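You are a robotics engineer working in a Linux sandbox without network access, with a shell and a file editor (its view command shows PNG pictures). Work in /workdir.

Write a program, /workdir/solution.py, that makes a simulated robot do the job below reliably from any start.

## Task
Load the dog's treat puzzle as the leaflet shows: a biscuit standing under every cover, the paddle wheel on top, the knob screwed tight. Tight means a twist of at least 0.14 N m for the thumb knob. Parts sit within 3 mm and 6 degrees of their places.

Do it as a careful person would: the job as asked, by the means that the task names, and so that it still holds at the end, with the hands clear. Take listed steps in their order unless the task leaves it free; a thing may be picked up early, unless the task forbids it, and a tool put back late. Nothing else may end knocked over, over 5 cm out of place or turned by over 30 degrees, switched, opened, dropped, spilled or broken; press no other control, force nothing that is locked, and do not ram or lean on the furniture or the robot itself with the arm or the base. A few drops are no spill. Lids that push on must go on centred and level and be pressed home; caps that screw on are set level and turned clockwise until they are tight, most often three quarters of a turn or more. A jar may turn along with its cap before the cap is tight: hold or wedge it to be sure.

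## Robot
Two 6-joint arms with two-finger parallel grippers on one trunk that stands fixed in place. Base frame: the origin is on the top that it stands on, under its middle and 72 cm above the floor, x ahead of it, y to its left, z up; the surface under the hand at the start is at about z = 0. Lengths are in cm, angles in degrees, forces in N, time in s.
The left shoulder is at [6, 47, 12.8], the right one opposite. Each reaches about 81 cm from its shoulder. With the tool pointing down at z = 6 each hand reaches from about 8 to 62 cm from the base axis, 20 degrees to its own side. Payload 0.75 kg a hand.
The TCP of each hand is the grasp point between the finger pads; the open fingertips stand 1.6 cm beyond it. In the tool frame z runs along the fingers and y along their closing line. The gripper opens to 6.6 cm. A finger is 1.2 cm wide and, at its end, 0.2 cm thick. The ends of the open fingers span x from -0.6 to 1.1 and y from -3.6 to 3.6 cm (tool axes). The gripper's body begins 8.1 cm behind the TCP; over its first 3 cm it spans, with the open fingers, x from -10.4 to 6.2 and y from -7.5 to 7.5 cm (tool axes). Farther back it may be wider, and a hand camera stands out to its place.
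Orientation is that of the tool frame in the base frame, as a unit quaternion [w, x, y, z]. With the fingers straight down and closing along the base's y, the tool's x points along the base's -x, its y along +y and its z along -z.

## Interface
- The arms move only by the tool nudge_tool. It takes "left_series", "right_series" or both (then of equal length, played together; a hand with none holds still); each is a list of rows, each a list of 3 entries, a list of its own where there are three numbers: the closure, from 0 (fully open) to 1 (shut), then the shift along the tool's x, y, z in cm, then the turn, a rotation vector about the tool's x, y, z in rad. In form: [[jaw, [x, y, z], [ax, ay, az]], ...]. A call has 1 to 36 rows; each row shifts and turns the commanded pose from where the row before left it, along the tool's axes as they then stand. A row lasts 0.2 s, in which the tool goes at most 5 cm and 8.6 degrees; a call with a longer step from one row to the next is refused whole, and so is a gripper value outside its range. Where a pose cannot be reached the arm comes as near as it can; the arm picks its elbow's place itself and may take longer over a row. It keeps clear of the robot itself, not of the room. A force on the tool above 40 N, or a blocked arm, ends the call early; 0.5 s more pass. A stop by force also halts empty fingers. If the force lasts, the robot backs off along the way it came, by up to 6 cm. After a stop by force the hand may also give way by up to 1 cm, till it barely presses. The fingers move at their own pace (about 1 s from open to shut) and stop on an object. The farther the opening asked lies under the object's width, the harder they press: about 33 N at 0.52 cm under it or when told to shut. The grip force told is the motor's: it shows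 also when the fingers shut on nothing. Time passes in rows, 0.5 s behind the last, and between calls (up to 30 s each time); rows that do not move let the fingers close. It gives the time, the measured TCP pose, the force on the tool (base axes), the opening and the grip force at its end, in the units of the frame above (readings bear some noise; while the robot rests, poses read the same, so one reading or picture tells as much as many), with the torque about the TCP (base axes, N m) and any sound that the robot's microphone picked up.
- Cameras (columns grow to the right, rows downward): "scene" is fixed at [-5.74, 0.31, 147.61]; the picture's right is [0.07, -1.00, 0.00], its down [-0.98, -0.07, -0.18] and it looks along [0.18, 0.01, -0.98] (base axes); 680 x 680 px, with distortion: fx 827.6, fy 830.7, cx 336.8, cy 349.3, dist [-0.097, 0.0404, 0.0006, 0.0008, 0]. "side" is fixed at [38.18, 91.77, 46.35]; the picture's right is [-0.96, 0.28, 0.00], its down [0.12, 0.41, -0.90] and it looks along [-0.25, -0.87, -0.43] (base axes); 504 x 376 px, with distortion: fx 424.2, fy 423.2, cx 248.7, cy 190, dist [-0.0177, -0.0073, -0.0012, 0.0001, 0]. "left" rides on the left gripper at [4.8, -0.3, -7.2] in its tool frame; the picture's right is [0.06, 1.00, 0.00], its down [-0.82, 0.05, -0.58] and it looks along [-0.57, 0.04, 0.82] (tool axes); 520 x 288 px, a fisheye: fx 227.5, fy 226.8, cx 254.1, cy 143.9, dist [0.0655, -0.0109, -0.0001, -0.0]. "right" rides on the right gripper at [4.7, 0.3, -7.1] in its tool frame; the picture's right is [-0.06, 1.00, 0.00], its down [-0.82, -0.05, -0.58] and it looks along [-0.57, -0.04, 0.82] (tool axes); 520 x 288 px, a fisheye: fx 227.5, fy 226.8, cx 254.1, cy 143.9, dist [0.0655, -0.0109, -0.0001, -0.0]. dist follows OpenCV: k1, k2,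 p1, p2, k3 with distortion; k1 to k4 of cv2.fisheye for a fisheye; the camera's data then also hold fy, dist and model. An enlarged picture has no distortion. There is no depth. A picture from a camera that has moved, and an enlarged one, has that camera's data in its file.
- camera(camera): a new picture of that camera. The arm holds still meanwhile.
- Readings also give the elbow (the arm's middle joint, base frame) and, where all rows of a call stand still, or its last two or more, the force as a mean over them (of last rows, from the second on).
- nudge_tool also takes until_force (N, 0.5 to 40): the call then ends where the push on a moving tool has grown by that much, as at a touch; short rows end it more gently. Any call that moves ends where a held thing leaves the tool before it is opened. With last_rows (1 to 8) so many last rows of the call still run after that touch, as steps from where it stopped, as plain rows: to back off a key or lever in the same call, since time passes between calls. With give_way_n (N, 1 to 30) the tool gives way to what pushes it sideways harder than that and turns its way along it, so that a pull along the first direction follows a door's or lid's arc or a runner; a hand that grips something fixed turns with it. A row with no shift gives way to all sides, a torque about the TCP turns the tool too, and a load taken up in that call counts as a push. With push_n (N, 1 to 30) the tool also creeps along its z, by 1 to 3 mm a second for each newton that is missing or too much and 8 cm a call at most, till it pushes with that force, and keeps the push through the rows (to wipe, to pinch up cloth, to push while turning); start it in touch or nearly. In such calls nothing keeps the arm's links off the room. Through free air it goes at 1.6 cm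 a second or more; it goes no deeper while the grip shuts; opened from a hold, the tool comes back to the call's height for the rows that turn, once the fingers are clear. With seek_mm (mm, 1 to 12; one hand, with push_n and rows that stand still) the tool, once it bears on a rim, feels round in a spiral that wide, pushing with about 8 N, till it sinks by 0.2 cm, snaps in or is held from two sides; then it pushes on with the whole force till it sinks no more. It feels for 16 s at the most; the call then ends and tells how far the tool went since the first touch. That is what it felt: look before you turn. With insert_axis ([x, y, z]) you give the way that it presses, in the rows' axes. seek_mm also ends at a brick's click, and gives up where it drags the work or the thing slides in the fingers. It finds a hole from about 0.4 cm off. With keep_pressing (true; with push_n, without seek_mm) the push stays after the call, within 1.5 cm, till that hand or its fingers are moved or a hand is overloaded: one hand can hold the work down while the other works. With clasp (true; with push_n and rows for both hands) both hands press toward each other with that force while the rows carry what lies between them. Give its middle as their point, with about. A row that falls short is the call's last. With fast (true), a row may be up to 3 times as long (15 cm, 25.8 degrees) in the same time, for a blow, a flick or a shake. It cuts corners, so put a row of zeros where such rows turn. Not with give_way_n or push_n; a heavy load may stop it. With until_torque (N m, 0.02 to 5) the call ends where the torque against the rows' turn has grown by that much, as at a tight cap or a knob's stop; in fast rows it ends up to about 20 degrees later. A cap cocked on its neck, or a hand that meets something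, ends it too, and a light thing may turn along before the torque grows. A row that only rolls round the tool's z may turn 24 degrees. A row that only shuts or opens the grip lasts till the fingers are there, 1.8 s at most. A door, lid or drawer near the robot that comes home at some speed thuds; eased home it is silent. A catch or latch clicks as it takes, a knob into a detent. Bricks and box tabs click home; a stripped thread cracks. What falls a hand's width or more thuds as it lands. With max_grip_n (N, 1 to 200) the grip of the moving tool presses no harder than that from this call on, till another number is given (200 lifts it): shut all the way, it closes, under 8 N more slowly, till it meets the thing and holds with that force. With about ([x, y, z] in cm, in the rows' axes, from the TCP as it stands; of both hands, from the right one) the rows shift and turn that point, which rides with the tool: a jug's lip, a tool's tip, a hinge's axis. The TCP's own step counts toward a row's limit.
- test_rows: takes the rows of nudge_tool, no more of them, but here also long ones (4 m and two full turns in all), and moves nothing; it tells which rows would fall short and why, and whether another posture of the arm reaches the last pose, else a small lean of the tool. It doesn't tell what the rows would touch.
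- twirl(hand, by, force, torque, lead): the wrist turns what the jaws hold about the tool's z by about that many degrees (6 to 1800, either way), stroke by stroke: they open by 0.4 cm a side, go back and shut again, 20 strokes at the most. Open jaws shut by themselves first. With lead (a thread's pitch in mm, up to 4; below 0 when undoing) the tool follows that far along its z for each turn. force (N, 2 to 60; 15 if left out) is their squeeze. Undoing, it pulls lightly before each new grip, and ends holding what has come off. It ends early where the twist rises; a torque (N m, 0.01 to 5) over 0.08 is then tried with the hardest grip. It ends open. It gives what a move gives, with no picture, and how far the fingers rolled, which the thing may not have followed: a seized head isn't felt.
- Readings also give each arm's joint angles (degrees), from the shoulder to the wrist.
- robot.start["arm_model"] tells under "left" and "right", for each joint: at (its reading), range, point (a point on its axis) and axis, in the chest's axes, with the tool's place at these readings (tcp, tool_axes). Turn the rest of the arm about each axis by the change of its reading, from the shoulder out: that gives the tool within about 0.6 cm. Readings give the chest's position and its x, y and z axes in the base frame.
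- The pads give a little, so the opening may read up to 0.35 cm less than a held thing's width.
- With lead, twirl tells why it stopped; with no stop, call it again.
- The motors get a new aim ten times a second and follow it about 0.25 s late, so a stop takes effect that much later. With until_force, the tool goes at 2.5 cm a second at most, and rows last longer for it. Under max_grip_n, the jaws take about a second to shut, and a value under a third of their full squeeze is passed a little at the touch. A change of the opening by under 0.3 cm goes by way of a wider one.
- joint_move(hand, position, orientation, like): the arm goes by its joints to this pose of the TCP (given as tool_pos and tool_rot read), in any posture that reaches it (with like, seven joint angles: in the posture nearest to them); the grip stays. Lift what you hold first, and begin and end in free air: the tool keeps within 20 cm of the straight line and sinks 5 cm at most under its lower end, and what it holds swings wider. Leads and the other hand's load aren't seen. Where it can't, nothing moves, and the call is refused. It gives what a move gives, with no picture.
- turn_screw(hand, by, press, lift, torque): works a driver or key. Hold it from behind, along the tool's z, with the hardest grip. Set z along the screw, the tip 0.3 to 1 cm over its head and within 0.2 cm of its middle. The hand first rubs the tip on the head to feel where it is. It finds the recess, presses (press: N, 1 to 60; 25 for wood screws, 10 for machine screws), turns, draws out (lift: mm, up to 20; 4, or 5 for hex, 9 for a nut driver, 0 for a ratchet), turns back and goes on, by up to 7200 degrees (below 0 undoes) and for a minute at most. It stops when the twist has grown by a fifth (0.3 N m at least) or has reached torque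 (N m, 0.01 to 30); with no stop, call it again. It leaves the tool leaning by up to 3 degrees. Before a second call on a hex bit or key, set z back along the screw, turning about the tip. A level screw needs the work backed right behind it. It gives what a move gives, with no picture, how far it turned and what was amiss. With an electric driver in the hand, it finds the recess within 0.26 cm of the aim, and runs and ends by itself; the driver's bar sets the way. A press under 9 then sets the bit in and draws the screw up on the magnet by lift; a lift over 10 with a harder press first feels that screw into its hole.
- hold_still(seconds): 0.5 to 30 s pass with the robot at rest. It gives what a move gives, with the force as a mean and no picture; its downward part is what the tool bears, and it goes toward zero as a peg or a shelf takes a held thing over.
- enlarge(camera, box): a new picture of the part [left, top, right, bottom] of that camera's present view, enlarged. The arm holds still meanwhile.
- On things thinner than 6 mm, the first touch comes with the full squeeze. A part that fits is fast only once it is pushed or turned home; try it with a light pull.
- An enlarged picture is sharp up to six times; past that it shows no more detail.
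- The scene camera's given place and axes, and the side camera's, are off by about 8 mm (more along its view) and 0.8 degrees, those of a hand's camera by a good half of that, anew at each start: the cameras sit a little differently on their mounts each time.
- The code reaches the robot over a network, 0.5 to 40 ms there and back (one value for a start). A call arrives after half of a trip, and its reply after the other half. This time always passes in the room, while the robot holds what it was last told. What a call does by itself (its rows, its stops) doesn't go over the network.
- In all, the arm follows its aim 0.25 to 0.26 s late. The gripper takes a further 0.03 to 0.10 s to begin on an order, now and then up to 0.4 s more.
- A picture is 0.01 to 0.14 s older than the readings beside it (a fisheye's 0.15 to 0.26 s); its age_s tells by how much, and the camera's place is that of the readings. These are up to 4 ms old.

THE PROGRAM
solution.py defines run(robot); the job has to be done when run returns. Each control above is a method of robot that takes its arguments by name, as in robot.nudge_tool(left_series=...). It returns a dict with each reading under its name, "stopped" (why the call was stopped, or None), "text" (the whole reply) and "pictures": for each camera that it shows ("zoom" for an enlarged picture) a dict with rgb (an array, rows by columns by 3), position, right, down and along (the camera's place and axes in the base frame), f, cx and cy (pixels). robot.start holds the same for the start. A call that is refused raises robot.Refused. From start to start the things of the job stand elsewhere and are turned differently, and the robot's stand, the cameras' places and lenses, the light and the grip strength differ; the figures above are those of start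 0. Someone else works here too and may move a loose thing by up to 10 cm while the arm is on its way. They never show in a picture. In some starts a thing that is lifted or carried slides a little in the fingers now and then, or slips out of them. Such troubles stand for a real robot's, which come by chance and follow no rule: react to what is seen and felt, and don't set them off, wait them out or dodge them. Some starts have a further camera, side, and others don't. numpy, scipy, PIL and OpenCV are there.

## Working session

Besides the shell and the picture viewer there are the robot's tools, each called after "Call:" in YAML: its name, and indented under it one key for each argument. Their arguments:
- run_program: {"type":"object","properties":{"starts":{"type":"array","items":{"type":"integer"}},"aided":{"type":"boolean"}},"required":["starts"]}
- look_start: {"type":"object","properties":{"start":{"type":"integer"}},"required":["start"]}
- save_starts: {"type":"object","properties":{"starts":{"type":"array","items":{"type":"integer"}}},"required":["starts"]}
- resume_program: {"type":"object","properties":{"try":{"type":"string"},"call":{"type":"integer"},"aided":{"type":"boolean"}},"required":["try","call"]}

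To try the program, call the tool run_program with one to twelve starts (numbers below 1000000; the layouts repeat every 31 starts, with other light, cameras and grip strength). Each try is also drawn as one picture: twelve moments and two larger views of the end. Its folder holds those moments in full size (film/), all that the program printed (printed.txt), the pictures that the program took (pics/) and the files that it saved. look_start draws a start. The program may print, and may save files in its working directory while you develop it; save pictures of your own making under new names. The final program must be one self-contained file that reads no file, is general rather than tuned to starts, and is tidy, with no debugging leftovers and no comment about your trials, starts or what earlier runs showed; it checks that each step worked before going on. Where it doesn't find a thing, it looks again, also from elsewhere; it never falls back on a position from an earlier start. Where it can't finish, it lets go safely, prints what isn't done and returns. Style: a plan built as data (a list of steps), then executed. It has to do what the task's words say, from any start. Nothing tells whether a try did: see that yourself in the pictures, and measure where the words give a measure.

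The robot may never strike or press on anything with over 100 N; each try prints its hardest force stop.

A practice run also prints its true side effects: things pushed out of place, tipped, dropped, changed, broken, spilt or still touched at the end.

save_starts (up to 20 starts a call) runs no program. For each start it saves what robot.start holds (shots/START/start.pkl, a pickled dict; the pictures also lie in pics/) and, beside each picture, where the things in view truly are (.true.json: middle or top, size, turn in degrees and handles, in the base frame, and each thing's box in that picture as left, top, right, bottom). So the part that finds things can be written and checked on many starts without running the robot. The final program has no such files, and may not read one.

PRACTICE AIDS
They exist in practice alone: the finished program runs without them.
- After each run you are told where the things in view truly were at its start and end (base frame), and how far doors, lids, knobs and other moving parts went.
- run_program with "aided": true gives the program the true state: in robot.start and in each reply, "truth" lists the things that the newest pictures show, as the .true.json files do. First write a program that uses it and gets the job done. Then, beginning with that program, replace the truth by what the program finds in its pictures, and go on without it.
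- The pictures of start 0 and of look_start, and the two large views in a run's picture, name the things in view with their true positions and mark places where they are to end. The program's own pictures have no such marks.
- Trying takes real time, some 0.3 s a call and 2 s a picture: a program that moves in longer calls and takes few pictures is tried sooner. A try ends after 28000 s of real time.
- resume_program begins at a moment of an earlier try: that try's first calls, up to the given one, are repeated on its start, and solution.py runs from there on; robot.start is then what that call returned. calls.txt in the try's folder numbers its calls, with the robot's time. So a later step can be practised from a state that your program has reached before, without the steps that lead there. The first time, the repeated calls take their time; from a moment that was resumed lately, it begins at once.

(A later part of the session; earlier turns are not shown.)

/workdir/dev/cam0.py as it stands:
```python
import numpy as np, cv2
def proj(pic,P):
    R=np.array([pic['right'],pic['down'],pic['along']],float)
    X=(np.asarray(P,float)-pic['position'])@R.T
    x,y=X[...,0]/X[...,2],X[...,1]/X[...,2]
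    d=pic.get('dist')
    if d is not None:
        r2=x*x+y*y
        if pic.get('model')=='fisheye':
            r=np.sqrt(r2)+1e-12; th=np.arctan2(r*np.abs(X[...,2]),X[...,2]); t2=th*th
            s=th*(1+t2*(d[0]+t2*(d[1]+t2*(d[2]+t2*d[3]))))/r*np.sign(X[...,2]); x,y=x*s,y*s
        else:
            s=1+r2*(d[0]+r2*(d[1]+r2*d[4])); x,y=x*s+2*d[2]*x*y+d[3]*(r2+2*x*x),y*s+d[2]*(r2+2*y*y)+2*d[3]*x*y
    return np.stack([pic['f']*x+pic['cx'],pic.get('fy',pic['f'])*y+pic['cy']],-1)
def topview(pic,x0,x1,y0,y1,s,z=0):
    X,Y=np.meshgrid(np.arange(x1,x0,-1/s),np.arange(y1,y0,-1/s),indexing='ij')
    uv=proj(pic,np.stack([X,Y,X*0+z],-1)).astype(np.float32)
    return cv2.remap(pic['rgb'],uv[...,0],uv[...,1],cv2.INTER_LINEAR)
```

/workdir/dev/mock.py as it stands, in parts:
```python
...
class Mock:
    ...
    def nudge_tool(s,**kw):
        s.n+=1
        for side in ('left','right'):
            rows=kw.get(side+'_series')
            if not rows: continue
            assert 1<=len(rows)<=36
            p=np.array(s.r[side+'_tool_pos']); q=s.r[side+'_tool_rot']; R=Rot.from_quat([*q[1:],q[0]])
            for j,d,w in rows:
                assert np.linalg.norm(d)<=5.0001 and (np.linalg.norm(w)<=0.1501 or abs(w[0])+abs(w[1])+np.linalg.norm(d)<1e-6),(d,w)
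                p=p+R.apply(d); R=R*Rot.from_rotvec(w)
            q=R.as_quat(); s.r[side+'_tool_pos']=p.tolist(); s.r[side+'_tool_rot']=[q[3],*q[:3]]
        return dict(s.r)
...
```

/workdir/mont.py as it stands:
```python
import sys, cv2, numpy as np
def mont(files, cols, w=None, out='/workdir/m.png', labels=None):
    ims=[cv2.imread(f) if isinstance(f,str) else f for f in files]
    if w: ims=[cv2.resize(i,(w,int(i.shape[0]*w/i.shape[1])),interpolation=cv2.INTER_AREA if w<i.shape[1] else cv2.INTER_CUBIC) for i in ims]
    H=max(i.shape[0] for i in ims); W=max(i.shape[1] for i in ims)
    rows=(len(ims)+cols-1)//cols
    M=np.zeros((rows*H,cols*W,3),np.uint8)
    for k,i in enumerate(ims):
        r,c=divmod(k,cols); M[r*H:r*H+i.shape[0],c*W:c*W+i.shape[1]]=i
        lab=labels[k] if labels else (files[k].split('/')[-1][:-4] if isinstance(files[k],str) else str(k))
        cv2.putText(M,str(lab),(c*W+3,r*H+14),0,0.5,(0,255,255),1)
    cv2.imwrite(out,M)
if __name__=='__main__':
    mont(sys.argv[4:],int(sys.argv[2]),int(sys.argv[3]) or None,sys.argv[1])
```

Call:
run_program:
  starts: [0,3,4,6]
  aided: true

```text
start 0: the program ran to its end; ended at 177 s after 130 calls; force stops 0; side effects: none; picture: runs/006_start0/film.png
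truly, at the start (base frame, cm): treat puzzle board middle [29.5, 2.4, 4.2], turned -176.0 degrees; dog biscuit middle [23.0, 38.6, 0.9], turned -4.0 degrees; round cover middle [43.2, -22.2, 1.8], turned -37.0 degrees; dog biscuit middle [39.9, 39.4, 1.3], turned 117.0 degrees; square cover middle [28.3, -34.9, 1.8], turned -98.0 degrees; dog biscuit middle [10.1, 9.8, 1.3], turned -140.0 degrees; hexagonal cover middle [24.3, -27.6, 1.8], turned 84.0 degrees; dog biscuit middle [8.7, 21.0, 1.3], turned 17.0 degrees; round cover middle [12.1, -22.1, 1.8], turned -132.0 degrees; dog biscuit middle [7.5, 27.9, 1.3], turned 11.0 degrees; square cover middle [10.4, -5.0, 1.8], turned 103.0 degrees; dog biscuit middle [19.8, 22.9, 2.0], turned -90.0 degrees; hexagonal cover middle [28.9, -18.5, 1.8], turned -64.0 degrees; spinner hub middle [46.7, 6.6, 2.0], turned 172.0 degrees; paddle wheel middle [40.3, 26.9, 0.8], turned 87.0 degrees; thumb knob middle [44.4, -32.3, 1.0], turned 104.0 degrees
truly, at the end (base frame, cm): treat puzzle board middle [29.5, 2.4, 4.2], turned -176.0 degrees; dog biscuit middle [23.0, 38.6, 0.9], turned -4.0 degrees; round cover middle [43.2, -22.2, 1.8], turned -37.0 degrees; dog biscuit middle [39.9, 39.4, 1.3], turned 117.0 degrees; square cover middle [28.3, -34.9, 1.8], turned -98.0 degrees; dog biscuit middle [10.1, 9.8, 1.3], turned -140.0 degrees; hexagonal cover middle [24.3, -27.6, 1.8], turned 84.0 degrees; dog biscuit middle [8.7, 21.0, 1.3], turned 17.0 degrees; round cover middle [12.1, -22.1, 1.8], turned -132.0 degrees; dog biscuit middle [7.5, 27.9, 1.3], turned 11.0 degrees; square cover middle [10.4, -5.0, 1.8], turned 103.0 degrees; dog biscuit middle [19.8, 22.9, 2.0], turned -90.0 degrees; hexagonal cover middle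 [28.9, -18.5, 1.8], turned -64.0 degrees; spinner hub middle [46.7, 6.6, 2.0], turned 172.0 degrees; paddle wheel middle [40.3, 26.9, 0.8], turned 87.0 degrees; thumb knob middle [44.4, -32.3, 1.0], turned 104.0 degrees
r [ 0.33 -0.11  0.31] [ 0.21 -0.25 -0.79] F [-2.0, -3.4, 0.7] gap 6.59 None []
 right t 135.8 rt 4.2 cmd [ 19.85 -17.18  22.24] err [ 0.22  0.12 -0.25] [-0.17 -0.19 -0.1 ] F [4.6, 6.8, 2.3] gap 6.59 None []
 right t 137.5 rt 1.9 cmd [ 28.34 -15.65  24.94] err [-0.34 -0.14 -0.12] [-0.09 -0.2  -0.05] F [-6.2, -5.5, -4.6] gap 6.59 None []
 right t 138.8 rt 1.4 cmd [ 25.45 -17.01  21.43] err [ 0.1  -0.04 -0.31] [-0.19 -0.13 -0.88] F [5.4, 7.5, 2.5] gap 6.59 None []
 right t 140.8 rt 2.0 cmd [16.08 -6.09 20.09] err [ 0.05 -0.36 -0.11] [-0.13 -0.39  0.18] F [-2.3, -9.7, -4.0] gap 6.59 None []
 right t 145.3 rt 4.7 cmd [35.18 -4.5  14.45] err [-0.24  0.03 -0.04] [-0.17 -0.08 -0.39] F [-10.7, -13.4, -4.4] gap 6.59 None []
 right t 150.3 rt 4.9 cmd [20.85 -4.84 23.37] err [ 0.15 -0.03 -1.05] [-1.17  0.08  0.18] F [0.4, 0.7, -5.1] gap 6.59 None []
 right t 153.7 rt 3.4 cmd [31.95 -3.59 21.81] err [-0.17  0.09 -0.01] [-0.41  0.01 -0.27] F [-4.3, -5.3, -2.6] gap 6.59 None []
 right t 156.1 rt 2.6 cmd [ 31.81 -14.    25.67] err [-0.11  0.29 -0.37] [-0.44  0.14  0.54] F [5.3, 6.2, 2.7] gap 6.59 None []
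 right t 158.3 rt 2.4 cmd [ 19.13 -16.29  23.31] err [ 0.21  0.13 -0.21] [ 0.19 -0.31 -0.71] F [3.9, 6.9, 3.1] gap 6.59 None []
 right t 159.9 rt 1.6 cmd [ 28.54 -11.06  23.29] err [-0.22 -0.09 -0.05] [-0.16 -0.03 -0.45] F [-6.1, -7.6, -4.9] gap 6.59 None []
 right t 161.8 rt 1.9 cmd [ 32.81 -19.57  21.63] err [ 0.17  0.08 -0.32] [-0.06  0.4  -0.01] F [6.5, 4.5, 1.5] gap 6.59 None []
 right t 164.2 rt 2.3 cmd [ 37.97 -19.18  25.6 ] err [ 0.   -0.3  -0.01] [ 0.33  0.15 -0.12] F [-7.3, -7.0, -5.3] gap 6.59 None []
 right t 165.8 rt 1.6 cmd [ 34.43 -12.46  19.14] err [ 0.03 -0.11  0.4 ] [ 0.46 -0.36 -0.12] F [1.3, 0.6, 3.3] gap 6.59 None []
 right t 168.0 rt 2.4 cmd [36.22 -2.15 15.33] err [ 0.14 -0.01 -0.03] [-0.28 -0.17 -0.46] F [-9.4, -15.6, -4.7] gap 6.59 None []
 right t 169.3 rt 1.7 cmd [37.68 -6.33 22.05] err [ 0.38  0.21 -0.96] [-0.67  0.2  -0.44] F [11.2, 13.5, 5.4] gap 6.59 None []
 right t 172.1 rt 2.9 cmd [24.4   4.01 18.1 ] err [ 0.22 -0.17 -0.05] [-0.5  -0.29  0.22] F [-5.8, -17.2, -4.9] gap 6.59 None []
 right t 174.5 rt 2.5 cmd [ 28. -20.  26.] err [ 0.11  0.27 -0.15] [-0.3  -0.17 -0.03] F [5.3, 7.1, 3.9] gap 6.59 None []
 right t 175.4 rt 1.0 cmd [ 28. -20.  26.] err [ 0.    0.14 -0.27] [-0.16 -0.2   0.67] F [5.8, 7.6, 3.9] gap 6.59 None []
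 right t 177.3 rt 1.9 cmd [ 34. -40.  26.] err [ 0.15  0.08 -0.15] [0.46 0.23 0.46] F [6.9, 1.3, 4.4] gap 6.59 None []

start 3: the program ran to its end; ended at 183 s after 130 calls; force stops 0; side effects: none; picture: runs/006_start3/film.png
truly, at the start (base frame, cm): treat puzzle board middle [33.2, -4.3, 4.2], turned 88.0 degrees; dog biscuit middle [45.3, 37.1, 1.3], turned -69.0 degrees; round cover middle [45.7, -23.0, 1.8], turned -77.0 degrees; dog biscuit middle [16.9, 36.2, 1.3], turned 114.0 degrees; square cover middle [23.7, -35.6, 1.8], turned 2.0 degrees; dog biscuit middle [25.1, 34.4, 1.3], turned 158.0 degrees; hexagonal cover middle [41.2, -44.8, 1.8], turned -170.0 degrees; dog biscuit middle [11.4, 10.4, 1.3], turned 82.0 degrees; round cover middle [26.1, -26.3, 1.8], turned 92.0 degrees; dog biscuit middle [16.4, 11.4, 1.3], turned 133.0 degrees; square cover middle [24.5, -44.1, 1.8], turned -53.0 degrees; dog biscuit middle [32.6, 35.1, 1.3], turned -139.0 degrees; hexagonal cover middle [17.5, -22.3, 1.8], turned 50.0 degrees; spinner hub middle [39.4, -28.1, 2.0], turned 44.0 degrees; paddle wheel middle [42.5, 22.1, 0.8], turned 87.0 degrees; thumb knob middle [44.5, -34.8, 1.0], turned 148.0 degrees
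truly, at the end (base frame, cm): treat puzzle board middle [33.2, -4.3, 4.2], turned 88.0 degrees; dog biscuit middle [45.3, 37.1, 1.3], turned -69.0 degrees; round cover middle [45.7, -23.0, 1.8], turned -77.0 degrees; dog biscuit middle [16.9, 36.2, 1.3], turned 114.0 degrees; square cover middle [23.7, -35.6, 1.8], turned 2.0 degrees; dog biscuit middle [25.1, 34.4, 1.3], turned 158.0 degrees; hexagonal cover middle [41.2, -44.8, 1.8], turned -170.0 degrees; dog biscuit middle [11.4, 10.4, 1.3], turned 82.0 degrees; round cover middle [26.1, -26.3, 1.8], turned 92.0 degrees; dog biscuit middle [16.4, 11.4, 1.3], turned 133.0 degrees; square cover middle [24.5, -44.1, 1.8], turned -53.0 degrees; dog biscuit middle [32.6, 35.1, 1.3], turned -139.0 degrees; hexagonal cover middle [17.5, -22.3, 1.8], turned 50.0 degrees; spinner hub middle [39.4, -28.1, 2.0], turned 44.0 degrees; paddle wheel middle [42.5, 22.1, 0.8], turned 87.0 degrees; thumb knob middle [44.5, -34.8, 1.0], turned 148.0 degrees
 [ 13.21 -13.9   23.6 ] err [ 0.21  0.3  -0.31] [-0.55 -0.19 -0.88] F [1.6, 9.1, 2.9] gap 6.6 None []
 right t 131.3 rt 3.6 cmd [19.94 -3.57 17.24] err [-0.12 -0.07 -0.11] [-0.7  -0.23  0.53] F [-3.7, -10.2, -2.5] gap 6.6 None []
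 right t 134.4 rt 3.0 cmd [19.48 -8.94 22.16] err [ 0.21  0.2  -0.37] [-0.85 -0.32 -0.6 ] F [3.4, 7.9, 1.3] gap 6.6 None []
 right t 136.2 rt 1.9 cmd [ 25.36 -15.3   13.08] err [0.1  0.2  0.43] [ 0.48 -0.54 -0.19] F [-0.2, 1.3, 2.7] gap 6.6 None []
 right t 138.6 rt 2.4 cmd [19.01 -3.68 21.39] err [ 0.17 -0.16 -0.12] [-0.59 -0.19 -0.05] F [-1.8, -10.9, -4.6] gap 6.6 None []
 right t 141.2 rt 2.5 cmd [ 20.05 -10.07  19.61] err [ 0.2   0.17 -0.38] [-0.81 -0.03 -1.01] F [1.6, 9.4, 1.4] gap 6.6 None []
 right t 143.3 rt 2.1 cmd [ 30.62 -14.05  18.67] err [-0.19 -0.08  0.05] [-0.39  0.13 -0.27] F [-5.9, -5.8, -3.5] gap 6.6 None []
 right t 148.7 rt 5.1 cmd [29.54  0.65 14.32] err [ 0.24 -0.17 -0.11] [-0.58 -0.2  -0.04] F [-6.9, -14.4, -4.0] gap 6.6 None []
 right t 150.9 rt 2.0 cmd [18.47 -0.47 24.8 ] err [ 0.44  0.21 -0.94] [-1.46 -0.3  -0.68] F [2.1, 2.8, -1.9] gap 6.6 None []
 right t 154.9 rt 3.9 cmd [ 31.67 -15.68  21.22] err [ 0.01  0.39 -0.5 ] [-0.62  0.46 -0.25] F [7.7, 8.9, 2.3] gap 6.6 None []
 right t 158.5 rt 3.7 cmd [18.67 -3.3  15.58] err [ 0.17 -0.2  -0.03] [-0.55 -0.15  0.01] F [-2.3, -9.9, -2.3] gap 6.6 None []
 right t 162.7 rt 4.1 cmd [ 31.41 -11.3   23.46] err [-0.2   0.06 -0.04] [-0.63 -0.1  -0.31] F [-6.5, -7.3, -4.4] gap 6.6 None []
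 right t 165.3 rt 2.4 cmd [ 19.9  -14.64  21.62] err [ 0.26  0.27 -0.28] [-0.4  -0.42  0.04] F [3.5, 7.9, 1.7] gap 6.6 None []
 right t 167.7 rt 2.4 cmd [ 36.26 -19.87  13.53] err [-0.21 -0.02 -0.03] [-0.13  0.19 -0.21] F [-5.1, -3.8, 0.0] gap 6.6 None []
 right t 170.1 rt 2.4 cmd [ 32.68 -23.31  23.04] err [-0.13  0.1  -0.66] [-0.69  0.94 -0.28] F [0.9, 1.2, -4.2] gap 6.6 None []
 right t 173.0 rt 2.8 cmd [27.82 -8.61 15.68] err [ 0.07 -0.12 -0.01] [-0.47 -0.04 -0.05] F [-5.0, -9.6, -2.5] gap 6.6 None []
 right t 176.1 rt 2.9 cmd [19.84  0.76 18.31] err [ 0.19 -0.04 -0.24] [-0.76 -0.09  0.13] F [-3.4, -14.4, -3.8] gap 6.6 None []
 right t 178.2 rt 2.4 cmd [ 28. -20.  26.] err [ 0.13  0.5  -0.34] [-0.47  0.05 -0.27] F [4.3, 6.9, 2.9] gap 6.6 None []
 right t 181.1 rt 3.8 cmd [ 28. -20.  26.] err [-0.01  0.35 -0.28] [-0.35  0.21 -0.35] F [4.4, 6.6, 2.9] gap 6.6 None []
 right t 183.0 rt 2.0 cmd [ 34. -40.  26.] err [ 0.09  0.14 -0.05] [0.46 0.46 0.34] F [7.0, 2.0, 2.3] gap 6.6 None []

start 4: the program ran to its end; ended at 172 s after 130 calls; force stops 0; side effects: none; picture: runs/006_start4/film.png
truly, at the start (base frame, cm): treat puzzle board middle [35.4, -5.2, 4.2], turned 1.0 degrees; dog biscuit middle [15.9, 35.0, 1.3], turned -123.0 degrees; round cover middle [36.4, -39.3, 1.8], turned 114.0 degrees; dog biscuit middle [9.8, -7.8, 1.3], turned 72.0 degrees; square cover middle [16.1, -24.6, 1.8], turned -141.0 degrees; dog biscuit middle [17.4, 4.8, 1.3], turned 44.0 degrees; hexagonal cover middle [22.0, -49.3, 1.8], turned -123.0 degrees; dog biscuit middle [7.5, 16.0, 1.3], turned -32.0 degrees; round cover middle [24.4, -35.8, 1.8], turned -14.0 degrees; dog biscuit middle [6.2, 9.4, 1.3], turned 6.0 degrees; square cover middle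 [44.3, -33.2, 1.8], turned -11.0 degrees; dog biscuit middle [26.8, 23.9, 2.0], turned 178.0 degrees; hexagonal cover middle [34.8, -47.1, 1.8], turned 171.0 degrees; spinner hub middle [17.8, -14.4, 2.0], turned 115.0 degrees; paddle wheel middle [41.5, 20.3, 0.8], turned -91.0 degrees; thumb knob middle [13.1, -32.8, 1.0], turned 97.0 degrees
truly, at the end (base frame, cm): treat puzzle board middle [35.4, -5.2, 4.2], turned 1.0 degrees; dog biscuit middle [15.9, 35.0, 1.3], turned -123.0 degrees; round cover middle [36.4, -39.3, 1.8], turned 114.0 degrees; dog biscuit middle [9.8, -7.8, 1.3], turned 72.0 degrees; square cover middle [16.1, -24.6, 1.8], turned -141.0 degrees; dog biscuit middle [17.4, 4.8, 1.3], turned 44.0 degrees; hexagonal cover middle [22.0, -49.3, 1.8], turned -123.0 degrees; dog biscuit middle [7.5, 16.0, 1.3], turned -32.0 degrees; round cover middle [24.4, -35.8, 1.8], turned -14.0 degrees; dog biscuit middle [6.2, 9.4, 1.3], turned 6.0 degrees; square cover middle [44.3, -33.2, 1.8], turned -11.0 degrees; dog biscuit middle [26.8, 23.9, 2.0], turned 178.0 degrees; hexagonal cover middle [34.8, -47.1, 1.8], turned 171.0 degrees; spinner hub middle [17.8, -14.4, 2.0], turned 115.0 degrees; paddle wheel middle [41.5, 20.3, 0.8], turned -91.0 degrees; thumb knob middle [13.1, -32.8, 1.0], turned 97.0 degrees
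.28  17.28] err [ 0.21 -0.02 -0.27] [-0.91 -0.58 -0.14] F [3.1, 7.1, 1.2] gap 6.6 None []
 right t 129.3 rt 3.4 cmd [ 24.86 -20.36  15.34] err [-0.07 -0.33 -0.21] [-0.7  -0.31 -0.06] F [-4.3, -4.9, -1.7] gap 6.6 None []
 right t 132.8 rt 3.6 cmd [22.58  3.63 21.72] err [ 0.28 -0.31 -0.66] [-1.31 -0.57  0.16] F [-2.9, -15.8, -6.6] gap 6.6 None []
 right t 135.1 rt 2.5 cmd [ 37.08 -20.09  20.77] err [ 0.3   0.17 -0.72] [-1.13  0.21 -0.16] F [6.1, 6.1, 1.6] gap 6.6 None []
 right t 137.9 rt 2.7 cmd [24.47 -0.6  19.37] err [ 0.33 -0.31 -0.5 ] [-1.22 -0.41  0.21] F [-3.4, -10.8, -3.7] gap 6.6 None []
 right t 140.3 rt 2.4 cmd [ 32.6  -24.98  17.63] err [ 0.24  0.21 -0.45] [-0.62  0.34 -0.4 ] F [6.3, 5.8, 0.1] gap 6.6 None []
 right t 143.6 rt 3.4 cmd [ 29.94 -28.78  16.74] err [ 0.15  0.09 -0.2 ] [-0.72 -0.13  0.05] F [6.1, 6.1, 1.9] gap 6.6 None []
 right t 145.2 rt 1.5 cmd [ 31.42 -21.56  23.02] err [ 0.22 -0.31 -0.38] [-0.83 -0.01  0.16] F [-5.3, -6.9, -4.4] gap 6.6 None []
 right t 147.4 rt 2.2 cmd [34.88 -3.97 25.12] err [ 0.32 -0.17 -0.6 ] [-1.34  0.01 -0.57] F [-5.4, -9.6, -4.6] gap 6.6 None []
 right t 151.2 rt 3.9 cmd [ 17.06 -15.65  25.52] err [ 0.33  0.09 -0.62] [-1.3  -0.47  0.06] F [4.3, 8.6, 3.8] gap 6.6 None []
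 right t 153.0 rt 1.8 cmd [26.32 -4.89 18.81] err [-0.43 -0.13 -0.4 ] [-1.17 -0.47  0.27] F [-5.6, -11.0, -4.3] gap 6.6 None []
 right t 155.2 rt 2.1 cmd [29.32 -7.79 16.91] err [-0.03 -0.16 -0.36] [-1.19 -0.39  0.69] F [-7.1, -10.5, -5.4] gap 6.6 None []
 right t 158.2 rt 3.1 cmd [ 31.77 -19.68  23.26] err [ 0.08  0.32 -0.63] [-1.15 -0.   -0.04] F [6.3, 7.5, 3.0] gap 6.6 None []
 right t 161.1 rt 2.7 cmd [19.98 -8.76 18.46] err [ 0.05 -0.46 -0.49] [-1.13 -0.38  0.16] F [-2.2, -10.1, -2.9] gap 6.6 None []
 right t 162.8 rt 2.0 cmd [17.32 -3.97 25.21] err [ 0.07 -0.27 -0.68] [-1.24 -0.69 -0.09] F [-2.6, -9.1, -4.7] gap 6.6 None []
 right t 164.4 rt 1.6 cmd [26.82 -2.53 23.97] err [-0.19 -0.15 -0.3 ] [-0.99 -0.37  0.45] F [-6.6, -15.3, -6.5] gap 6.6 None []
 right t 167.2 rt 2.7 cmd [ 20.33 -11.51  22.38] err [ 0.5   0.16 -0.78] [-1.37 -0.63 -0.8 ] F [3.9, 9.8, 2.4] gap 6.6 None []
 right t 168.6 rt 1.5 cmd [ 28. -20.  26.] err [ 0.33 -0.02 -0.89] [-1.67 -0.   -0.33] F [-0.4, 1.4, -4.8] gap 6.6 None []
 right t 169.7 rt 1.3 cmd [ 28. -20.  26.] err [ 0.25 -0.02 -0.81] [-1.63  0.25 -0.31] F [1.7, 3.1, -2.1] gap 6.6 None []
 right t 171.6 rt 2.9 cmd [ 34. -40.  26.] err [ 0.26  0.14 -0.17] [-0.23  0.    0.69] F [6.8, 1.5, 4.3] gap 6.6 None []

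start 6: the program ran to its end; ended at 192 s after 130 calls; force stops 0; side effects: none; picture: runs/006_start6/film.png
truly, at the start (base frame, cm): treat puzzle board middle [32.0, -2.7, 4.2], turned -90.0 degrees; dog biscuit middle [10.4, 1.1, 1.3], turned -166.0 degrees; round cover middle [18.4, -32.4, 1.8], turned 34.0 degrees; dog biscuit middle [20.8, 32.7, 2.0], turned 163.0 degrees; square cover middle [37.9, -30.4, 1.8], turned -155.0 degrees; dog biscuit middle [25.2, 14.9, 0.9], turned -179.0 degrees; hexagonal cover middle [14.2, -13.1, 1.8], turned -3.0 degrees; dog biscuit middle [11.9, 30.2, 1.3], turned 9.0 degrees; round cover middle [36.9, -39.4, 1.8], turned 105.0 degrees; dog biscuit middle [14.3, 7.9, 1.3], turned 95.0 degrees; square cover middle [29.5, -44.7, 1.8], turned 180.0 degrees; dog biscuit middle [49.7, 3.3, 1.3], turned 76.0 degrees; hexagonal cover middle [42.0, -22.1, 1.8], turned -17.0 degrees; spinner hub middle [7.5, -17.8, 2.0], turned -42.0 degrees; paddle wheel middle [41.2, 25.6, 0.8], turned 97.0 degrees; thumb knob middle [19.7, -48.2, 1.0], turned 161.0 degrees
truly, at the end (base frame, cm): treat puzzle board middle [32.0, -2.7, 4.2], turned -90.0 degrees; dog biscuit middle [10.4, 1.1, 1.3], turned -166.0 degrees; round cover middle [18.4, -32.4, 1.8], turned 34.0 degrees; dog biscuit middle [20.8, 32.7, 2.0], turned 163.0 degrees; square cover middle [37.9, -30.4, 1.8], turned -155.0 degrees; dog biscuit middle [25.2, 14.9, 0.9], turned -179.0 degrees; hexagonal cover middle [14.2, -13.1, 1.8], turned -3.0 degrees; dog biscuit middle [11.9, 30.2, 1.3], turned 9.0 degrees; round cover middle [36.9, -39.4, 1.8], turned 105.0 degrees; dog biscuit middle [14.3, 7.9, 1.3], turned 95.0 degrees; square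 cover middle [29.5, -44.7, 1.8], turned 180.0 degrees; dog biscuit middle [49.7, 3.3, 1.3], turned 76.0 degrees; hexagonal cover middle [42.0, -22.1, 1.8], turned -17.0 degrees; spinner hub middle [7.5, -17.8, 2.0], turned -42.0 degrees; paddle wheel middle [41.2, 25.6, 0.8], turned 97.0 degrees; thumb knob middle [19.7, -48.2, 1.0], turned 161.0 degrees
83 -9.04 15.25] err [ 0.12 -0.03 -0.72] [-0.83  0.33 -0.21] F [4.7, 10.0, 0.2] gap 6.6 None []
 right t 141.2 rt 4.8 cmd [28.35 -2.02 18.82] err [-0.2  -0.04 -0.19] [-0.48  0.17  0.25] F [-7.1, -12.7, -5.1] gap 6.6 None []
 right t 146.6 rt 5.8 cmd [ 18.65 -12.62  20.98] err [ 0.23  0.12 -0.51] [-0.99  0.14 -0.83] F [3.7, 10.6, 2.2] gap 6.6 None []
 right t 148.4 rt 1.9 cmd [ 20.21 -15.34  24.49] err [-0.14  0.1  -0.45] [-0.46  0.16  0.13] F [3.6, 9.0, 4.5] gap 6.6 None []
 right t 150.6 rt 2.2 cmd [ 26.53 -11.76  20.72] err [-0.27 -0.22 -0.13] [-0.66  0.47 -0.21] F [-5.2, -7.2, -3.5] gap 6.6 None []
 right t 153.8 rt 3.2 cmd [ 16.28 -16.72  20.61] err [ 0.16 -0.01 -0.19] [-0.45 -0.07 -0.08] F [4.6, 7.3, 2.9] gap 6.6 None []
 right t 155.4 rt 1.6 cmd [ 18.67 -13.36  24.72] err [-0.05 -0.06 -0.18] [-0.36  0.02 -0.94] F [-2.2, -7.8, -4.6] gap 6.6 None []
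 right t 159.4 rt 4.2 cmd [ 33.75 -17.38  20.04] err [-0.31  0.02 -0.25] [-0.21  0.44  0.06] F [-6.6, -6.2, -2.8] gap 6.6 None []
 right t 165.1 rt 5.7 cmd [20.22  1.16 20.11] err [ 0.2  -0.28 -0.24] [-0.7  -0.04 -0.18] F [-2.4, -8.5, -1.7] gap 6.6 None []
 right t 168.4 rt 3.2 cmd [ 32.56 -23.66  17.31] err [-0.39  0.13 -0.25] [-0.13  0.57 -0.06] F [4.8, 4.2, 0.4] gap 6.6 None []
 right t 170.4 rt 2.0 cmd [ 22.73 -11.45  14.84] err [-0.21 -0.14 -0.21] [-0.6   0.15  0.15] F [-3.2, -8.0, -1.6] gap 6.6 None []
 right t 172.0 rt 1.6 cmd [20.09 -7.06 19.5 ] err [-0.12 -0.16  0.11] [-0.48 -0.04  0.35] F [-2.1, -4.4, -1.2] gap 6.6 None []
 right t 174.8 rt 3.0 cmd [22.2   0.22 24.85] err [ 0.31  0.05 -0.24] [-0.3   0.17 -0.24] F [1.3, 2.4, 3.1] gap 6.6 None []
 right t 180.1 rt 5.3 cmd [ 32.07 -19.03  18.47] err [ 0.03  0.25 -0.46] [-0.32  0.53 -0.03] F [6.4, 7.8, 2.4] gap 6.6 None []
 right t 183.7 rt 3.4 cmd [21.27 -6.03 21.31] err [ 0.01 -0.22  0.02] [-0.75 -0.04  0.03] F [-1.7, -9.9, -4.0] gap 6.6 None []
 right t 185.7 rt 2.2 cmd [ 27.86 -12.02  23.17] err [ 0.01 -0.19 -0.28] [-0.51  0.08 -0.23] F [-6.1, -7.8, -5.2] gap 6.6 None []
 right t 187.5 rt 1.9 cmd [26.94 -9.71 15.62] err [ 0.22 -0.04  0.1 ] [ 0.02 -0.26 -1.  ] F [1.4, 0.9, 4.2] gap 6.6 None []
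 right t 189.1 rt 1.7 cmd [ 28. -20.  26.] err [ 0.11  0.13 -0.96] [-1.09  0.67 -0.17] F [-0.8, 0.5, -4.4] gap 6.6 None []
 right t 190.2 rt 1.2 cmd [ 28. -20.  26.] err [ 0.01  0.08 -0.63] [-0.69  0.94  0.31] F [2.5, 4.2, 0.2] gap 6.6 None []
 right t 192.1 rt 2.1 cmd [ 34. -40.  26.] err [-0.2   0.27 -0.16] [0.34 0.57 0.69] F [6.4, 1.6, 2.8] gap 6.6 None []
```

```bash
cd /workdir; ls runs; grep -c left runs/006*/printed.txt; grep -E "ABORT|alarm" runs/*/printed.txt
```

```text
002_start0
003_start0
004_start0
005_start0
005_start3
005_start4
005_start6
006_start0
006_start3
006_start4
006_start6
runs/006_start0/printed.txt:34
runs/006_start3/printed.txt:34
runs/006_start4/printed.txt:34
runs/006_start6/printed.txt:34
```

```bash
cd /workdir; timeout 300 python3 - <<'E'
import sys; sys.path.insert(0,'dev')
from cam0 import *; import pickle,json
np.set_printoptions(precision=2,suppress=True,linewidth=200)
out={}
for i in range(20):
    s=pickle.load(open(f'shots/{i}/start.pkl','rb'))
    for c in ('left','right'):
        im=s['pictures'][c]['rgb'].astype(float)+4
        L=np.log(im); a=L[...,0]-L[...,1]; b=L[...,2]-L[...,1]; l=L.mean(2)
        m=np.zeros(a.shape,bool); m[:100,110:410]=True; m&=(a>0.03)&(a<.45)&(b<-.03)&(b>-.55)&(l>4)
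        if m.sum()<4000: continue
        a0,b0,l0=[np.median(x[m]) for x in (a,b,l)]
        out.setdefault('table',[]).append([a0,b0,l0]); out.setdefault('table sd',[]).append([x[m].std() for x in (a,b,l)])
        for t in json.load(open(f'shots/{i}/pics/000_{c}.true.json'))['things']:
            if 'box' not in t: continue
            x0,y0,x1,y1=t['box']
            if min(x1-x0,y1-y0)<12 or y0<2 or y1>110 and 'board' not in t['name'] or x0<60 or x1>460 or 'wheel' in t['name']: continue
            sl=np.s_[(3*y0+y1)//4:(y0+3*y1)//4,(3*x0+x1)//4:(x0+3*x1)//4]
            out.setdefault(t['name'],[]).append([np.median(a[sl])-a0,np.median(b[sl])-b0,np.median(l[sl])-l0])
        red=(a-a0>.8)&(b-b0>0)
        if red.sum()>200: out.setdefault('red',[]).append([np.median(a[red])-a0,np.median(b[red])-b0,np.median(l[red])-l0])
for k,v in out.items():
    v=np.array(v); print('%20s'%k,len(v),'med',np.median(v,0),'min',v.min(0),'max',v.max(0))
E
```

```text
               table 40 med [ 0.13 -0.16  4.84] min [ 0.04 -0.26  4.54] max [ 0.24 -0.08  5.04]
            table sd 40 med [0.03 0.03 0.15] min [0.01 0.01 0.1 ] max [0.06 0.07 0.22]
                 red 27 med [ 0.94  0.14 -0.69] min [ 0.86  0.12 -1.15] max [ 1.07  0.29 -0.46]
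        square cover 14 med [ 0.46 -0.49 -0.19] min [ 0.42 -0.64 -0.47] max [ 0.52 -0.34 -0.11]
     hexagonal cover 10 med [ 0.02 -0.89  0.02] min [ 0.   -1.09 -0.1 ] max [ 0.04 -0.7   0.07]
         dog biscuit 13 med [ 0.15 -0.17 -0.34] min [ 0.01 -0.24 -0.55] max [ 0.2  -0.1   0.21]
          thumb knob 7 med [-0.17  0.25 -0.74] min [-0.21  0.22 -0.88] max [-0.13  0.3  -0.45]
         spinner hub 7 med [-0.09  0.09  0.26] min [-0.17  0.07  0.15] max [-0.07  0.15  0.58]
         round cover 10 med [-0.51  0.72 -0.34] min [-0.65  0.64 -0.49] max [-0.4   0.8  -0.22]
```

```bash
cd /workdir; cat > dev/p1_geom.py <<'E'
import itertools
from collections import namedtuple

import cv2
import numpy as np
from scipy.ndimage import gaussian_filter1d, map_coordinates
from scipy.optimize import least_squares, linear_sum_assignment
from scipy.spatial.transform import Rotation

# ---------------------------------------------------------------- geometry

UP = np.array([0.0, 0.0, 1.0])
DOWN = np.diag([-1.0, 1.0, -1.0])


def spin(rotvec):
    return cv2.Rodrigues(np.asarray(rotvec, float))[0]


def turn(axis, degrees):
    return spin(np.eye(3)["xyz".index(axis)] * np.radians(degrees))


def rotvec(matrix):
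    return Rotation.from_matrix(matrix).as_rotvec()


def frame(position=(0, 0, 0), axes=None):
    pose = np.eye(4)
    pose[:3, 3] = position
    if axes is not None:
        pose[:3, :3] = axes
    return pose


def inverse(pose):
    return frame(-pose[:3, :3].T @ pose[:3, 3], pose[:3, :3].T)


def apply(pose, points):
    return np.asarray(points, float) @ pose[:3, :3].T + pose[:3, 3]


def shifted(pose, offset):
    return frame(pose[:3, 3] + offset, pose[:3, :3])


def twisted(pose, twist):
    """The pose moved by a shift and a turn, both in its own axes."""
    return pose @ frame(twist[:3], spin(twist[3:]))


def twist_to(pose, other):
    step = inverse(pose) @ other
    return np.r_[step[:3, 3], rotvec(step[:3, :3])]


def yaw_of(pose):
    return np.degrees(np.arctan2(pose[1, 0], pose[0, 0]))


def tilt_of(pose):
    return np.degrees(np.arccos(np.clip(pose[2, 2], -1, 1)))


def wrap(degrees, period=360.0):
    return (degrees + period / 2) % period - period / 2


def unit(vectors):
    return vectors / (np.linalg.norm(vectors, axis=-1, keepdims=True) + 1e-12)


def spread(shift, degrees, yaw=None):
    """Standard deviations of a pose: shift in cm, lean and yaw in degrees."""
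    lean = [degrees, degrees, degrees if yaw is None else yaw]
    return np.r_[np.ones(3) * shift, np.radians(lean)]


def ring(sides, half_width, z):
    """Corners of a regular polygon with a flat towards x; no sides is a circle."""
    count = sides or 40
    angles = (np.arange(count) + 0.5) * 2 * np.pi / count
    radius = half_width / np.cos(np.pi / count)
    return np.c_[radius * np.cos(angles), radius * np.sin(angles), np.full(count, z)]


def prism(sides, half_width, bottom, top, bevel=0.0, foot_bevel=0.0):
    return np.vstack([ring(sides, half_width - foot_bevel, bottom), ring(sides, half_width, bottom + foot_bevel),
                      ring(sides, half_width, top - bevel), ring(sides, half_width - bevel, top)])

E
cat > dev/p3_vision.py <<'E'
# ---------------------------------------------------------------- pictures

# Colours as log(red / green) and log(blue / green), relative to the table's wood.
HUES = {"teal": (-0.95, 0.22), "red": (0.94, 0.14), "orange": (0.46, -0.49), "yellow": (0.02, -0.89),
        "blue": (-0.51, 0.72), "tan": (0.2, -0.36), "core": (0.42, 0.14)}
WOOD = (0.13, -0.16, 4.84)


def ramp(values, low, high):
    return np.clip((values - low) / (high - low), 0, 1)


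class Picture:
    """A camera picture with its lens; all points are in the camera's axes."""

    def __init__(self, raw, wood=WOOD):
        self.rgb = raw["rgb"].astype(np.float32)
        self.focal = np.array([raw["f"], raw.get("fy", raw["f"])])
        self.centre = np.array([raw["cx"], raw["cy"]])
        self.fisheye = np.array(raw["dist"], float) if raw.get("model") == "fisheye" else None
        self.wood = np.array(wood)
        self.size = np.array(self.rgb.shape[1::-1])
        self.blocked = np.zeros(self.rgb.shape[:2], np.uint8)

    def pixels(self, points):
        side, depth = points[..., :2], points[..., 2:]
        if self.fisheye is None:
            return side / np.maximum(depth, 1e-3) * self.focal + self.centre
        radius = np.linalg.norm(side, axis=-1, keepdims=True) + 1e-9
        angle = np.minimum(np.arctan2(radius, depth), 1.5)
        bent = angle * np.polyval(np.r_[self.fisheye[::-1], 1], angle ** 2)
        return side * bent / radius * self.focal + self.centre

    def rays(self, pixels):
        side = (np.asarray(pixels, float) - self.centre) / self.focal
        if self.fisheye is None:
            return unit(np.concatenate([side, np.ones_like(side[..., :1])], -1))
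        bent = np.linalg.norm(side, axis=-1, keepdims=True) + 1e-9
        angle = bent
        for _ in range(6):
            angle = bent / np.polyval(np.r_[self.fisheye[::-1], 1], angle ** 2)
        return np.concatenate([side / bent * np.sin(angle), np.cos(angle)], -1)

    def colours(self, pixels):
        at = [pixels[..., 1], pixels[..., 0]]
        return np.stack([map_coordinates(self.rgb[..., c], at, order=1, mode="nearest") for c in range(3)], -1)

    def inside(self, pixels, border=2):
        return np.all((pixels >= border) & (pixels <= self.size - 1 - border), -1)

    def free(self, pixels, mask=None):
        """Which pixels lie in the picture and are not hidden."""
        at = np.clip(np.rint(pixels), 0, self.size - 1).astype(int)
        return self.inside(pixels) & ((self.blocked if mask is None else mask)[at[..., 1], at[..., 0]] == 0)

    def paint(self, mask, corners, margin=0.0):
        """Mark the outline of a convex body in a mask, wider by a margin in cm."""
        corners = corners[corners[:, 2] > 0.5]
        if len(corners) < 3:
            return
        points, _ = along(outline(corners), 0.3)
        polygon = np.clip(np.rint(self.pixels(points)), -4000, 4000).astype(np.int32)
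        cv2.fillPoly(mask, [polygon], 1)
        if margin:
            width = 2 * margin * self.focal[0] / np.linalg.norm(corners, axis=1).mean()
            cv2.polylines(mask, [polygon], True, 1, int(max(2, round(width))))

    def tones(self, rgb):
        """Hue (two values) and log brightness, relative to the wood."""
        log = np.log(rgb + 4)
        return (log[..., 0] - log[..., 1] - self.wood[0], log[..., 2] - log[..., 1] - self.wood[1],
                log.mean(-1) - self.wood[2])

    def likeness(self, colour, rgb):
        """How much each pixel looks like a named colour, from 0 to 1."""
        a, b, light = self.tones(rgb)
        if colour == "cream":
            return ramp(a, -0.55, -0.25) * ramp(-b, -0.5, -0.3)
        if colour == "ivory":
            return ramp(b - a + 0.35 * light, 0.04, 0.24)
        if colour == "black":
            return ramp(-light, 0.15, 0.6) * ramp(b - a, 0.05, 0.28) * ramp(a, -0.6, -0.4) * ramp(-b, -0.62, -0.48)
        if colour == "dark":
            return ramp(-light, -0.4, 1.6)
        if colour == "steel":
            return ramp(a, -0.65, -0.3)
        hue = np.array(HUES[colour])
        strength = np.hypot(*hue)
        along_hue = (a * hue[0] + b * hue[1]) / strength ** 2
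        across = np.abs(a * hue[1] - b * hue[0]) / strength
        return ramp(along_hue, 0.22, 0.7) * ramp(-across / (0.1 + 0.25 * strength * np.maximum(along_hue, 0.3)), -1.6, -0.8)


def outline(corners):
    """The corners of a convex body that form its silhouette, in order."""
    flat = corners[:, :2] / np.maximum(corners[:, 2:], 0.3)
    return corners[cv2.convexHull((flat * 1000).astype(np.float32), returnPoints=False)[:, 0]]


def along(loop, step):
    """Evenly spaced points on a closed polygon and the direction at each."""
    edges = np.roll(loop, -1, 0) - loop
    lengths = np.linalg.norm(edges, axis=1) + 1e-9
    ends = np.cumsum(lengths)
    count = int(np.clip(ends[-1] / step, 16, 400))
    at = (np.arange(count) + 0.5) * ends[-1] / count
    index = np.minimum(np.searchsorted(ends, at), len(loop) - 1)
    ahead = edges[index] / lengths[index, None]
    return loop[index] + ahead * (at - ends[index] + lengths[index])[:, None], ahead


# ---------------------------------------------------------------- fitting models to edges

# A convex body or, with a facing direction, a flat mark. A colour that begins
# with "-" surrounds the piece instead of filling it.
Piece = namedtuple("Piece", "corners colour weight facing", defaults=(1.0, None))
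Fit = namedtuple("Fit", "pose seen share error")


def edge_samples(picture, pieces, pose):
    """The visible outline points of a model: position, pixel, outward normal, piece."""
    hidden = picture.blocked.copy()
    placed = [apply(pose, piece.corners) for piece in pieces]
    nearness = [np.linalg.norm(corners.mean(0)) + 1e3 * (np.ptp(piece.corners[:, 0]) > 20) - 4 * (piece.facing is not None)
                for piece, corners in zip(pieces, placed)]
    heights = [-round(piece.corners[:, 2].max(), 1) for piece in pieces]
    samples = []
    for index in sorted(range(len(pieces)), key=lambda i: (heights[i], nearness[i])):
        piece, corners = pieces[index], placed[index]
        middle = corners.mean(0)
        if corners[:, 2].max() < 1 or (piece.facing is not None and (pose[:3, :3] @ piece.facing) @ unit(middle) > -0.25):
            continue
        if piece.colour:
            points, ahead = along(outline(corners), np.linalg.norm(middle) * 2.5 / (picture.focal[0] * 227) ** 0.5)
            pixels = picture.pixels(points)
            tangent = unit(picture.pixels(points + 0.01 * ahead) - pixels)
            normal = np.c_[tangent[:, 1], -tangent[:, 0]]
            keep = picture.free(pixels, hidden) & (points[:, 2] > 1)
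            if keep.any():
                samples.append((points[keep], pixels[keep], normal[keep], piece))
        if piece.facing is None:
            picture.paint(hidden, corners, 0.08)
    return samples


def find_edges(picture, pixels, normal, colour, reach):
    """Along each normal, the offset of the edge where the colour ends, and its clearness."""
    soft = 1.0 if picture.fisheye is not None else 1.4
    offsets = np.arange(-reach - 3 * soft, reach + 3 * soft + 0.1, 0.5)
    line = pixels[:, None] + offsets[None, :, None] * normal[:, None]
    tangent = np.c_[-normal[:, 1], normal[:, 0]][:, None]
    rgb = sum(picture.colours(line + k * soft * tangent) for k in (-1, 0, 1)) / 3
    like = picture.likeness(colour.lstrip("-"), rgb) * (-1 if colour[0] == "-" else 1)
    drop = -gaussian_filter1d(like, 2.4 * soft, axis=1, order=1, mode="nearest") * 6 * soft
    usable = picture.free(line) & (np.abs(offsets) <= reach)
    best = np.argmax(drop * usable * np.exp(-0.5 * (offsets / (0.8 * reach)) ** 2), 1)
    rows = np.arange(len(best))
    slope = np.linalg.norm(gaussian_filter1d(rgb, 1.4, axis=1, order=1, mode="nearest"), axis=2)
    near = np.abs(offsets - offsets[best][:, None]) <= 1.5 * soft
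    peak = np.clip(np.argmax(slope * near, 1), 1, len(offsets) - 2)
    before, top, after = slope[rows, peak - 1], slope[rows, peak], slope[rows, peak + 1]
    true_peak = (top >= before) & (top >= after)
    fine = offsets[peak] + 0.25 * np.clip((before - after) / np.minimum(before - 2 * top + after, -1e-6), -1, 1)
    clear = ramp(drop[rows, best] * usable[rows, best], 0.1, 0.4) * np.where(true_peak, 1, 0.4)
    return np.where(true_peak, fine, offsets[best]), clear


def match_edges(picture, pieces, pose, reach):
    """Pair a model's outline points with edges; None where too few are in view."""
    samples = edge_samples(picture, pieces, pose)
    if sum(len(sample[0]) for sample in samples) < 8:
        return None
    columns = []
    for points, pixels, normal, piece in samples:
        offset, clear = find_edges(picture, pixels, normal, piece.colour, reach)
        columns.append((apply(inverse(pose), points), pixels + offset[:, None] * normal, normal, clear,
                        np.full(len(clear), piece.weight)))
    return [np.concatenate(column) for column in zip(*columns)]


def fit_model(picture, pieces, guess, sigma, reach=0.6, start=None):
    """The pose of a model in the camera's axes, from its edges and a guess that is good to sigma."""
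    pose = guess if start is None else start
    scale = picture.focal[0] / np.linalg.norm(pose[:3, 3])
    fine = 2.0 if picture.fisheye is not None else 3.0
    for pixels_wide in np.geomspace(max(reach * scale, fine + 1), fine, 5):
        matches = match_edges(picture, pieces, pose, pixels_wide)
        if matches is None:
            return Fit(guess, 0, 0.0, 9.0)
        points, found, normal, clear, trust = matches
        for shrink in (0.7, 0.4, 0.25):
            def misfit(candidate):
                return np.sum((picture.pixels(apply(candidate, points)) - found) * normal, 1)
            error = misfit(pose)
            jacobian = np.array([(misfit(twisted(pose, 1e-4 * e)) - error) / 1e-4 for e in np.eye(6)]).T
            weight = trust * clear / (1 + (error / (shrink * pixels_wide)) ** 2) ** 2 / (0.6 * pixels_wide) ** 2
            normal_matrix = jacobian.T @ (jacobian * weight[:, None]) + np.diag(sigma ** -2.0)
            pull = twist_to(pose, guess) / sigma ** 2 - jacobian.T @ (weight * error)
            pose = twisted(pose, np.linalg.solve(normal_matrix, pull))
    error = misfit(pose)
    good = (np.abs(error) < 0.5 * fine) & (clear > 0.3)
    return Fit(pose, int(good.sum()), float(np.average(good, weights=trust)),
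               float(np.sqrt(np.mean(error[good] ** 2))) if good.any() else 9.0)

E
cat > dev/lab.py <<'E'
import sys,glob,pickle,os
sys.path.insert(0,'/workdir'); sys.path.insert(0,'/workdir/dev')
for f in sorted(glob.glob('/workdir/dev/p[0-9]_*.py')): exec(compile(open(f).read(),f,'exec'))
from mont import mont
np.set_printoptions(precision=3,suppress=True,linewidth=200)
def campose(raw):
    return frame(raw['position'],Rotation.from_matrix(np.array([raw['right'],raw['down'],raw['along']]).T).as_matrix())
def toolpose(r,side):
    q=r[side+'_tool_rot']; return frame(r[side+'_tool_pos'],Rotation.from_quat([*q[1:],q[0]]).as_matrix())
def draw(pic,items,zoom=1,reach=3):
    im=cv2.resize(pic.rgb[...,::-1].astype(np.uint8),None,fx=zoom,fy=zoom,interpolation=cv2.INTER_CUBIC)
    for pieces,pose in items:
        for pts,px,n,piece in edge_samples(pic,pieces,pose):
            off,cl=find_edges(pic,px,n,piece.colour,reach) if reach else (px[:,0]*0,px[:,0]*0+1)
            for p,o,c in zip(px,off,cl):
                cv2.circle(im,tuple(np.rint(((p+.5)*zoom-.5)*16).astype(int)),10,(0,255,0) if abs(o)<1.2 and c>.3 else (0,0,255),-1,cv2.LINE_AA,4)
    return im
E
timeout 100 python3 - <<'E'
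import sys; sys.path.insert(0,'dev')
from lab import *
P=[e for e in pickle.load(open('runs/004_start0/log.pkl','rb')) if e['kind']=='pic']
# finger corner pixels from the zooms
for i in (14,15,17):
    r=P[i]['pic']; print(r['f'],r['cx'],r['cy'])
M=inverse(toolpose(P[14]['r'],'left'))@campose(P[14]['pic']); print(M)
ims=[]
for n in (0,3,4,6):
    L=[e for e in pickle.load(open(f'runs/006_start{n}/log.pkl','rb')) if e['kind']=='pic' and e['tag']=='fing']
    for e in L: print(n,e['side'],(inverse(toolpose(e['r'],e['side']))@campose(e['pic']))[:3].ravel())
    ims.append(L[n%2]['pic']['rgb'][...,::-1])
g=lambda im:(255*(im/255.)**.55).astype(np.uint8)
mont([g(ims[0]),g(ims[1]),g(P[12]['pic']['rgb'][...,::-1]),g(P[16]['pic']['rgb'][...,::-1])],2,None,'m.png')
E
```

```text
1035.1 629.7 431.3
1004.1 -159.5 404.9
1027.5 255.4 455.1
[[ 0.059 -0.815 -0.576  4.752]
 [ 0.998  0.049  0.033 -0.242]
 [ 0.001 -0.577  0.817 -7.157]
 [ 0.     0.     0.     1.   ]]
0 left [ 0.058 -0.817 -0.574  4.785  0.998  0.048  0.033 -0.248  0.001 -0.575  0.818 -7.169]
0 right [-0.062 -0.812 -0.581  5.088  0.998 -0.055 -0.03   0.137 -0.008 -0.581  0.814 -7.159]
3 left [ 0.056 -0.817 -0.574  4.75   0.998  0.046  0.032 -0.243  0.    -0.575  0.818 -7.238]
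3 right [-0.059 -0.813 -0.579  5.003  0.998 -0.049 -0.034  0.208 -0.001 -0.58   0.815 -7.079]
4 left [ 0.062 -0.818 -0.572  4.814  0.998  0.05   0.037 -0.246 -0.002 -0.574  0.819 -7.141]
4 right [-0.058 -0.814 -0.577  4.582  0.998 -0.048 -0.033  0.579 -0.001 -0.578  0.816 -7.315]
6 left [ 0.057 -0.817 -0.573  4.772  0.998  0.047  0.032 -0.181  0.001 -0.574  0.819 -7.221]
6 right [-0.058 -0.819 -0.571  4.889  0.998 -0.05  -0.03   0.193 -0.004 -0.572  0.82  -7.009]
```

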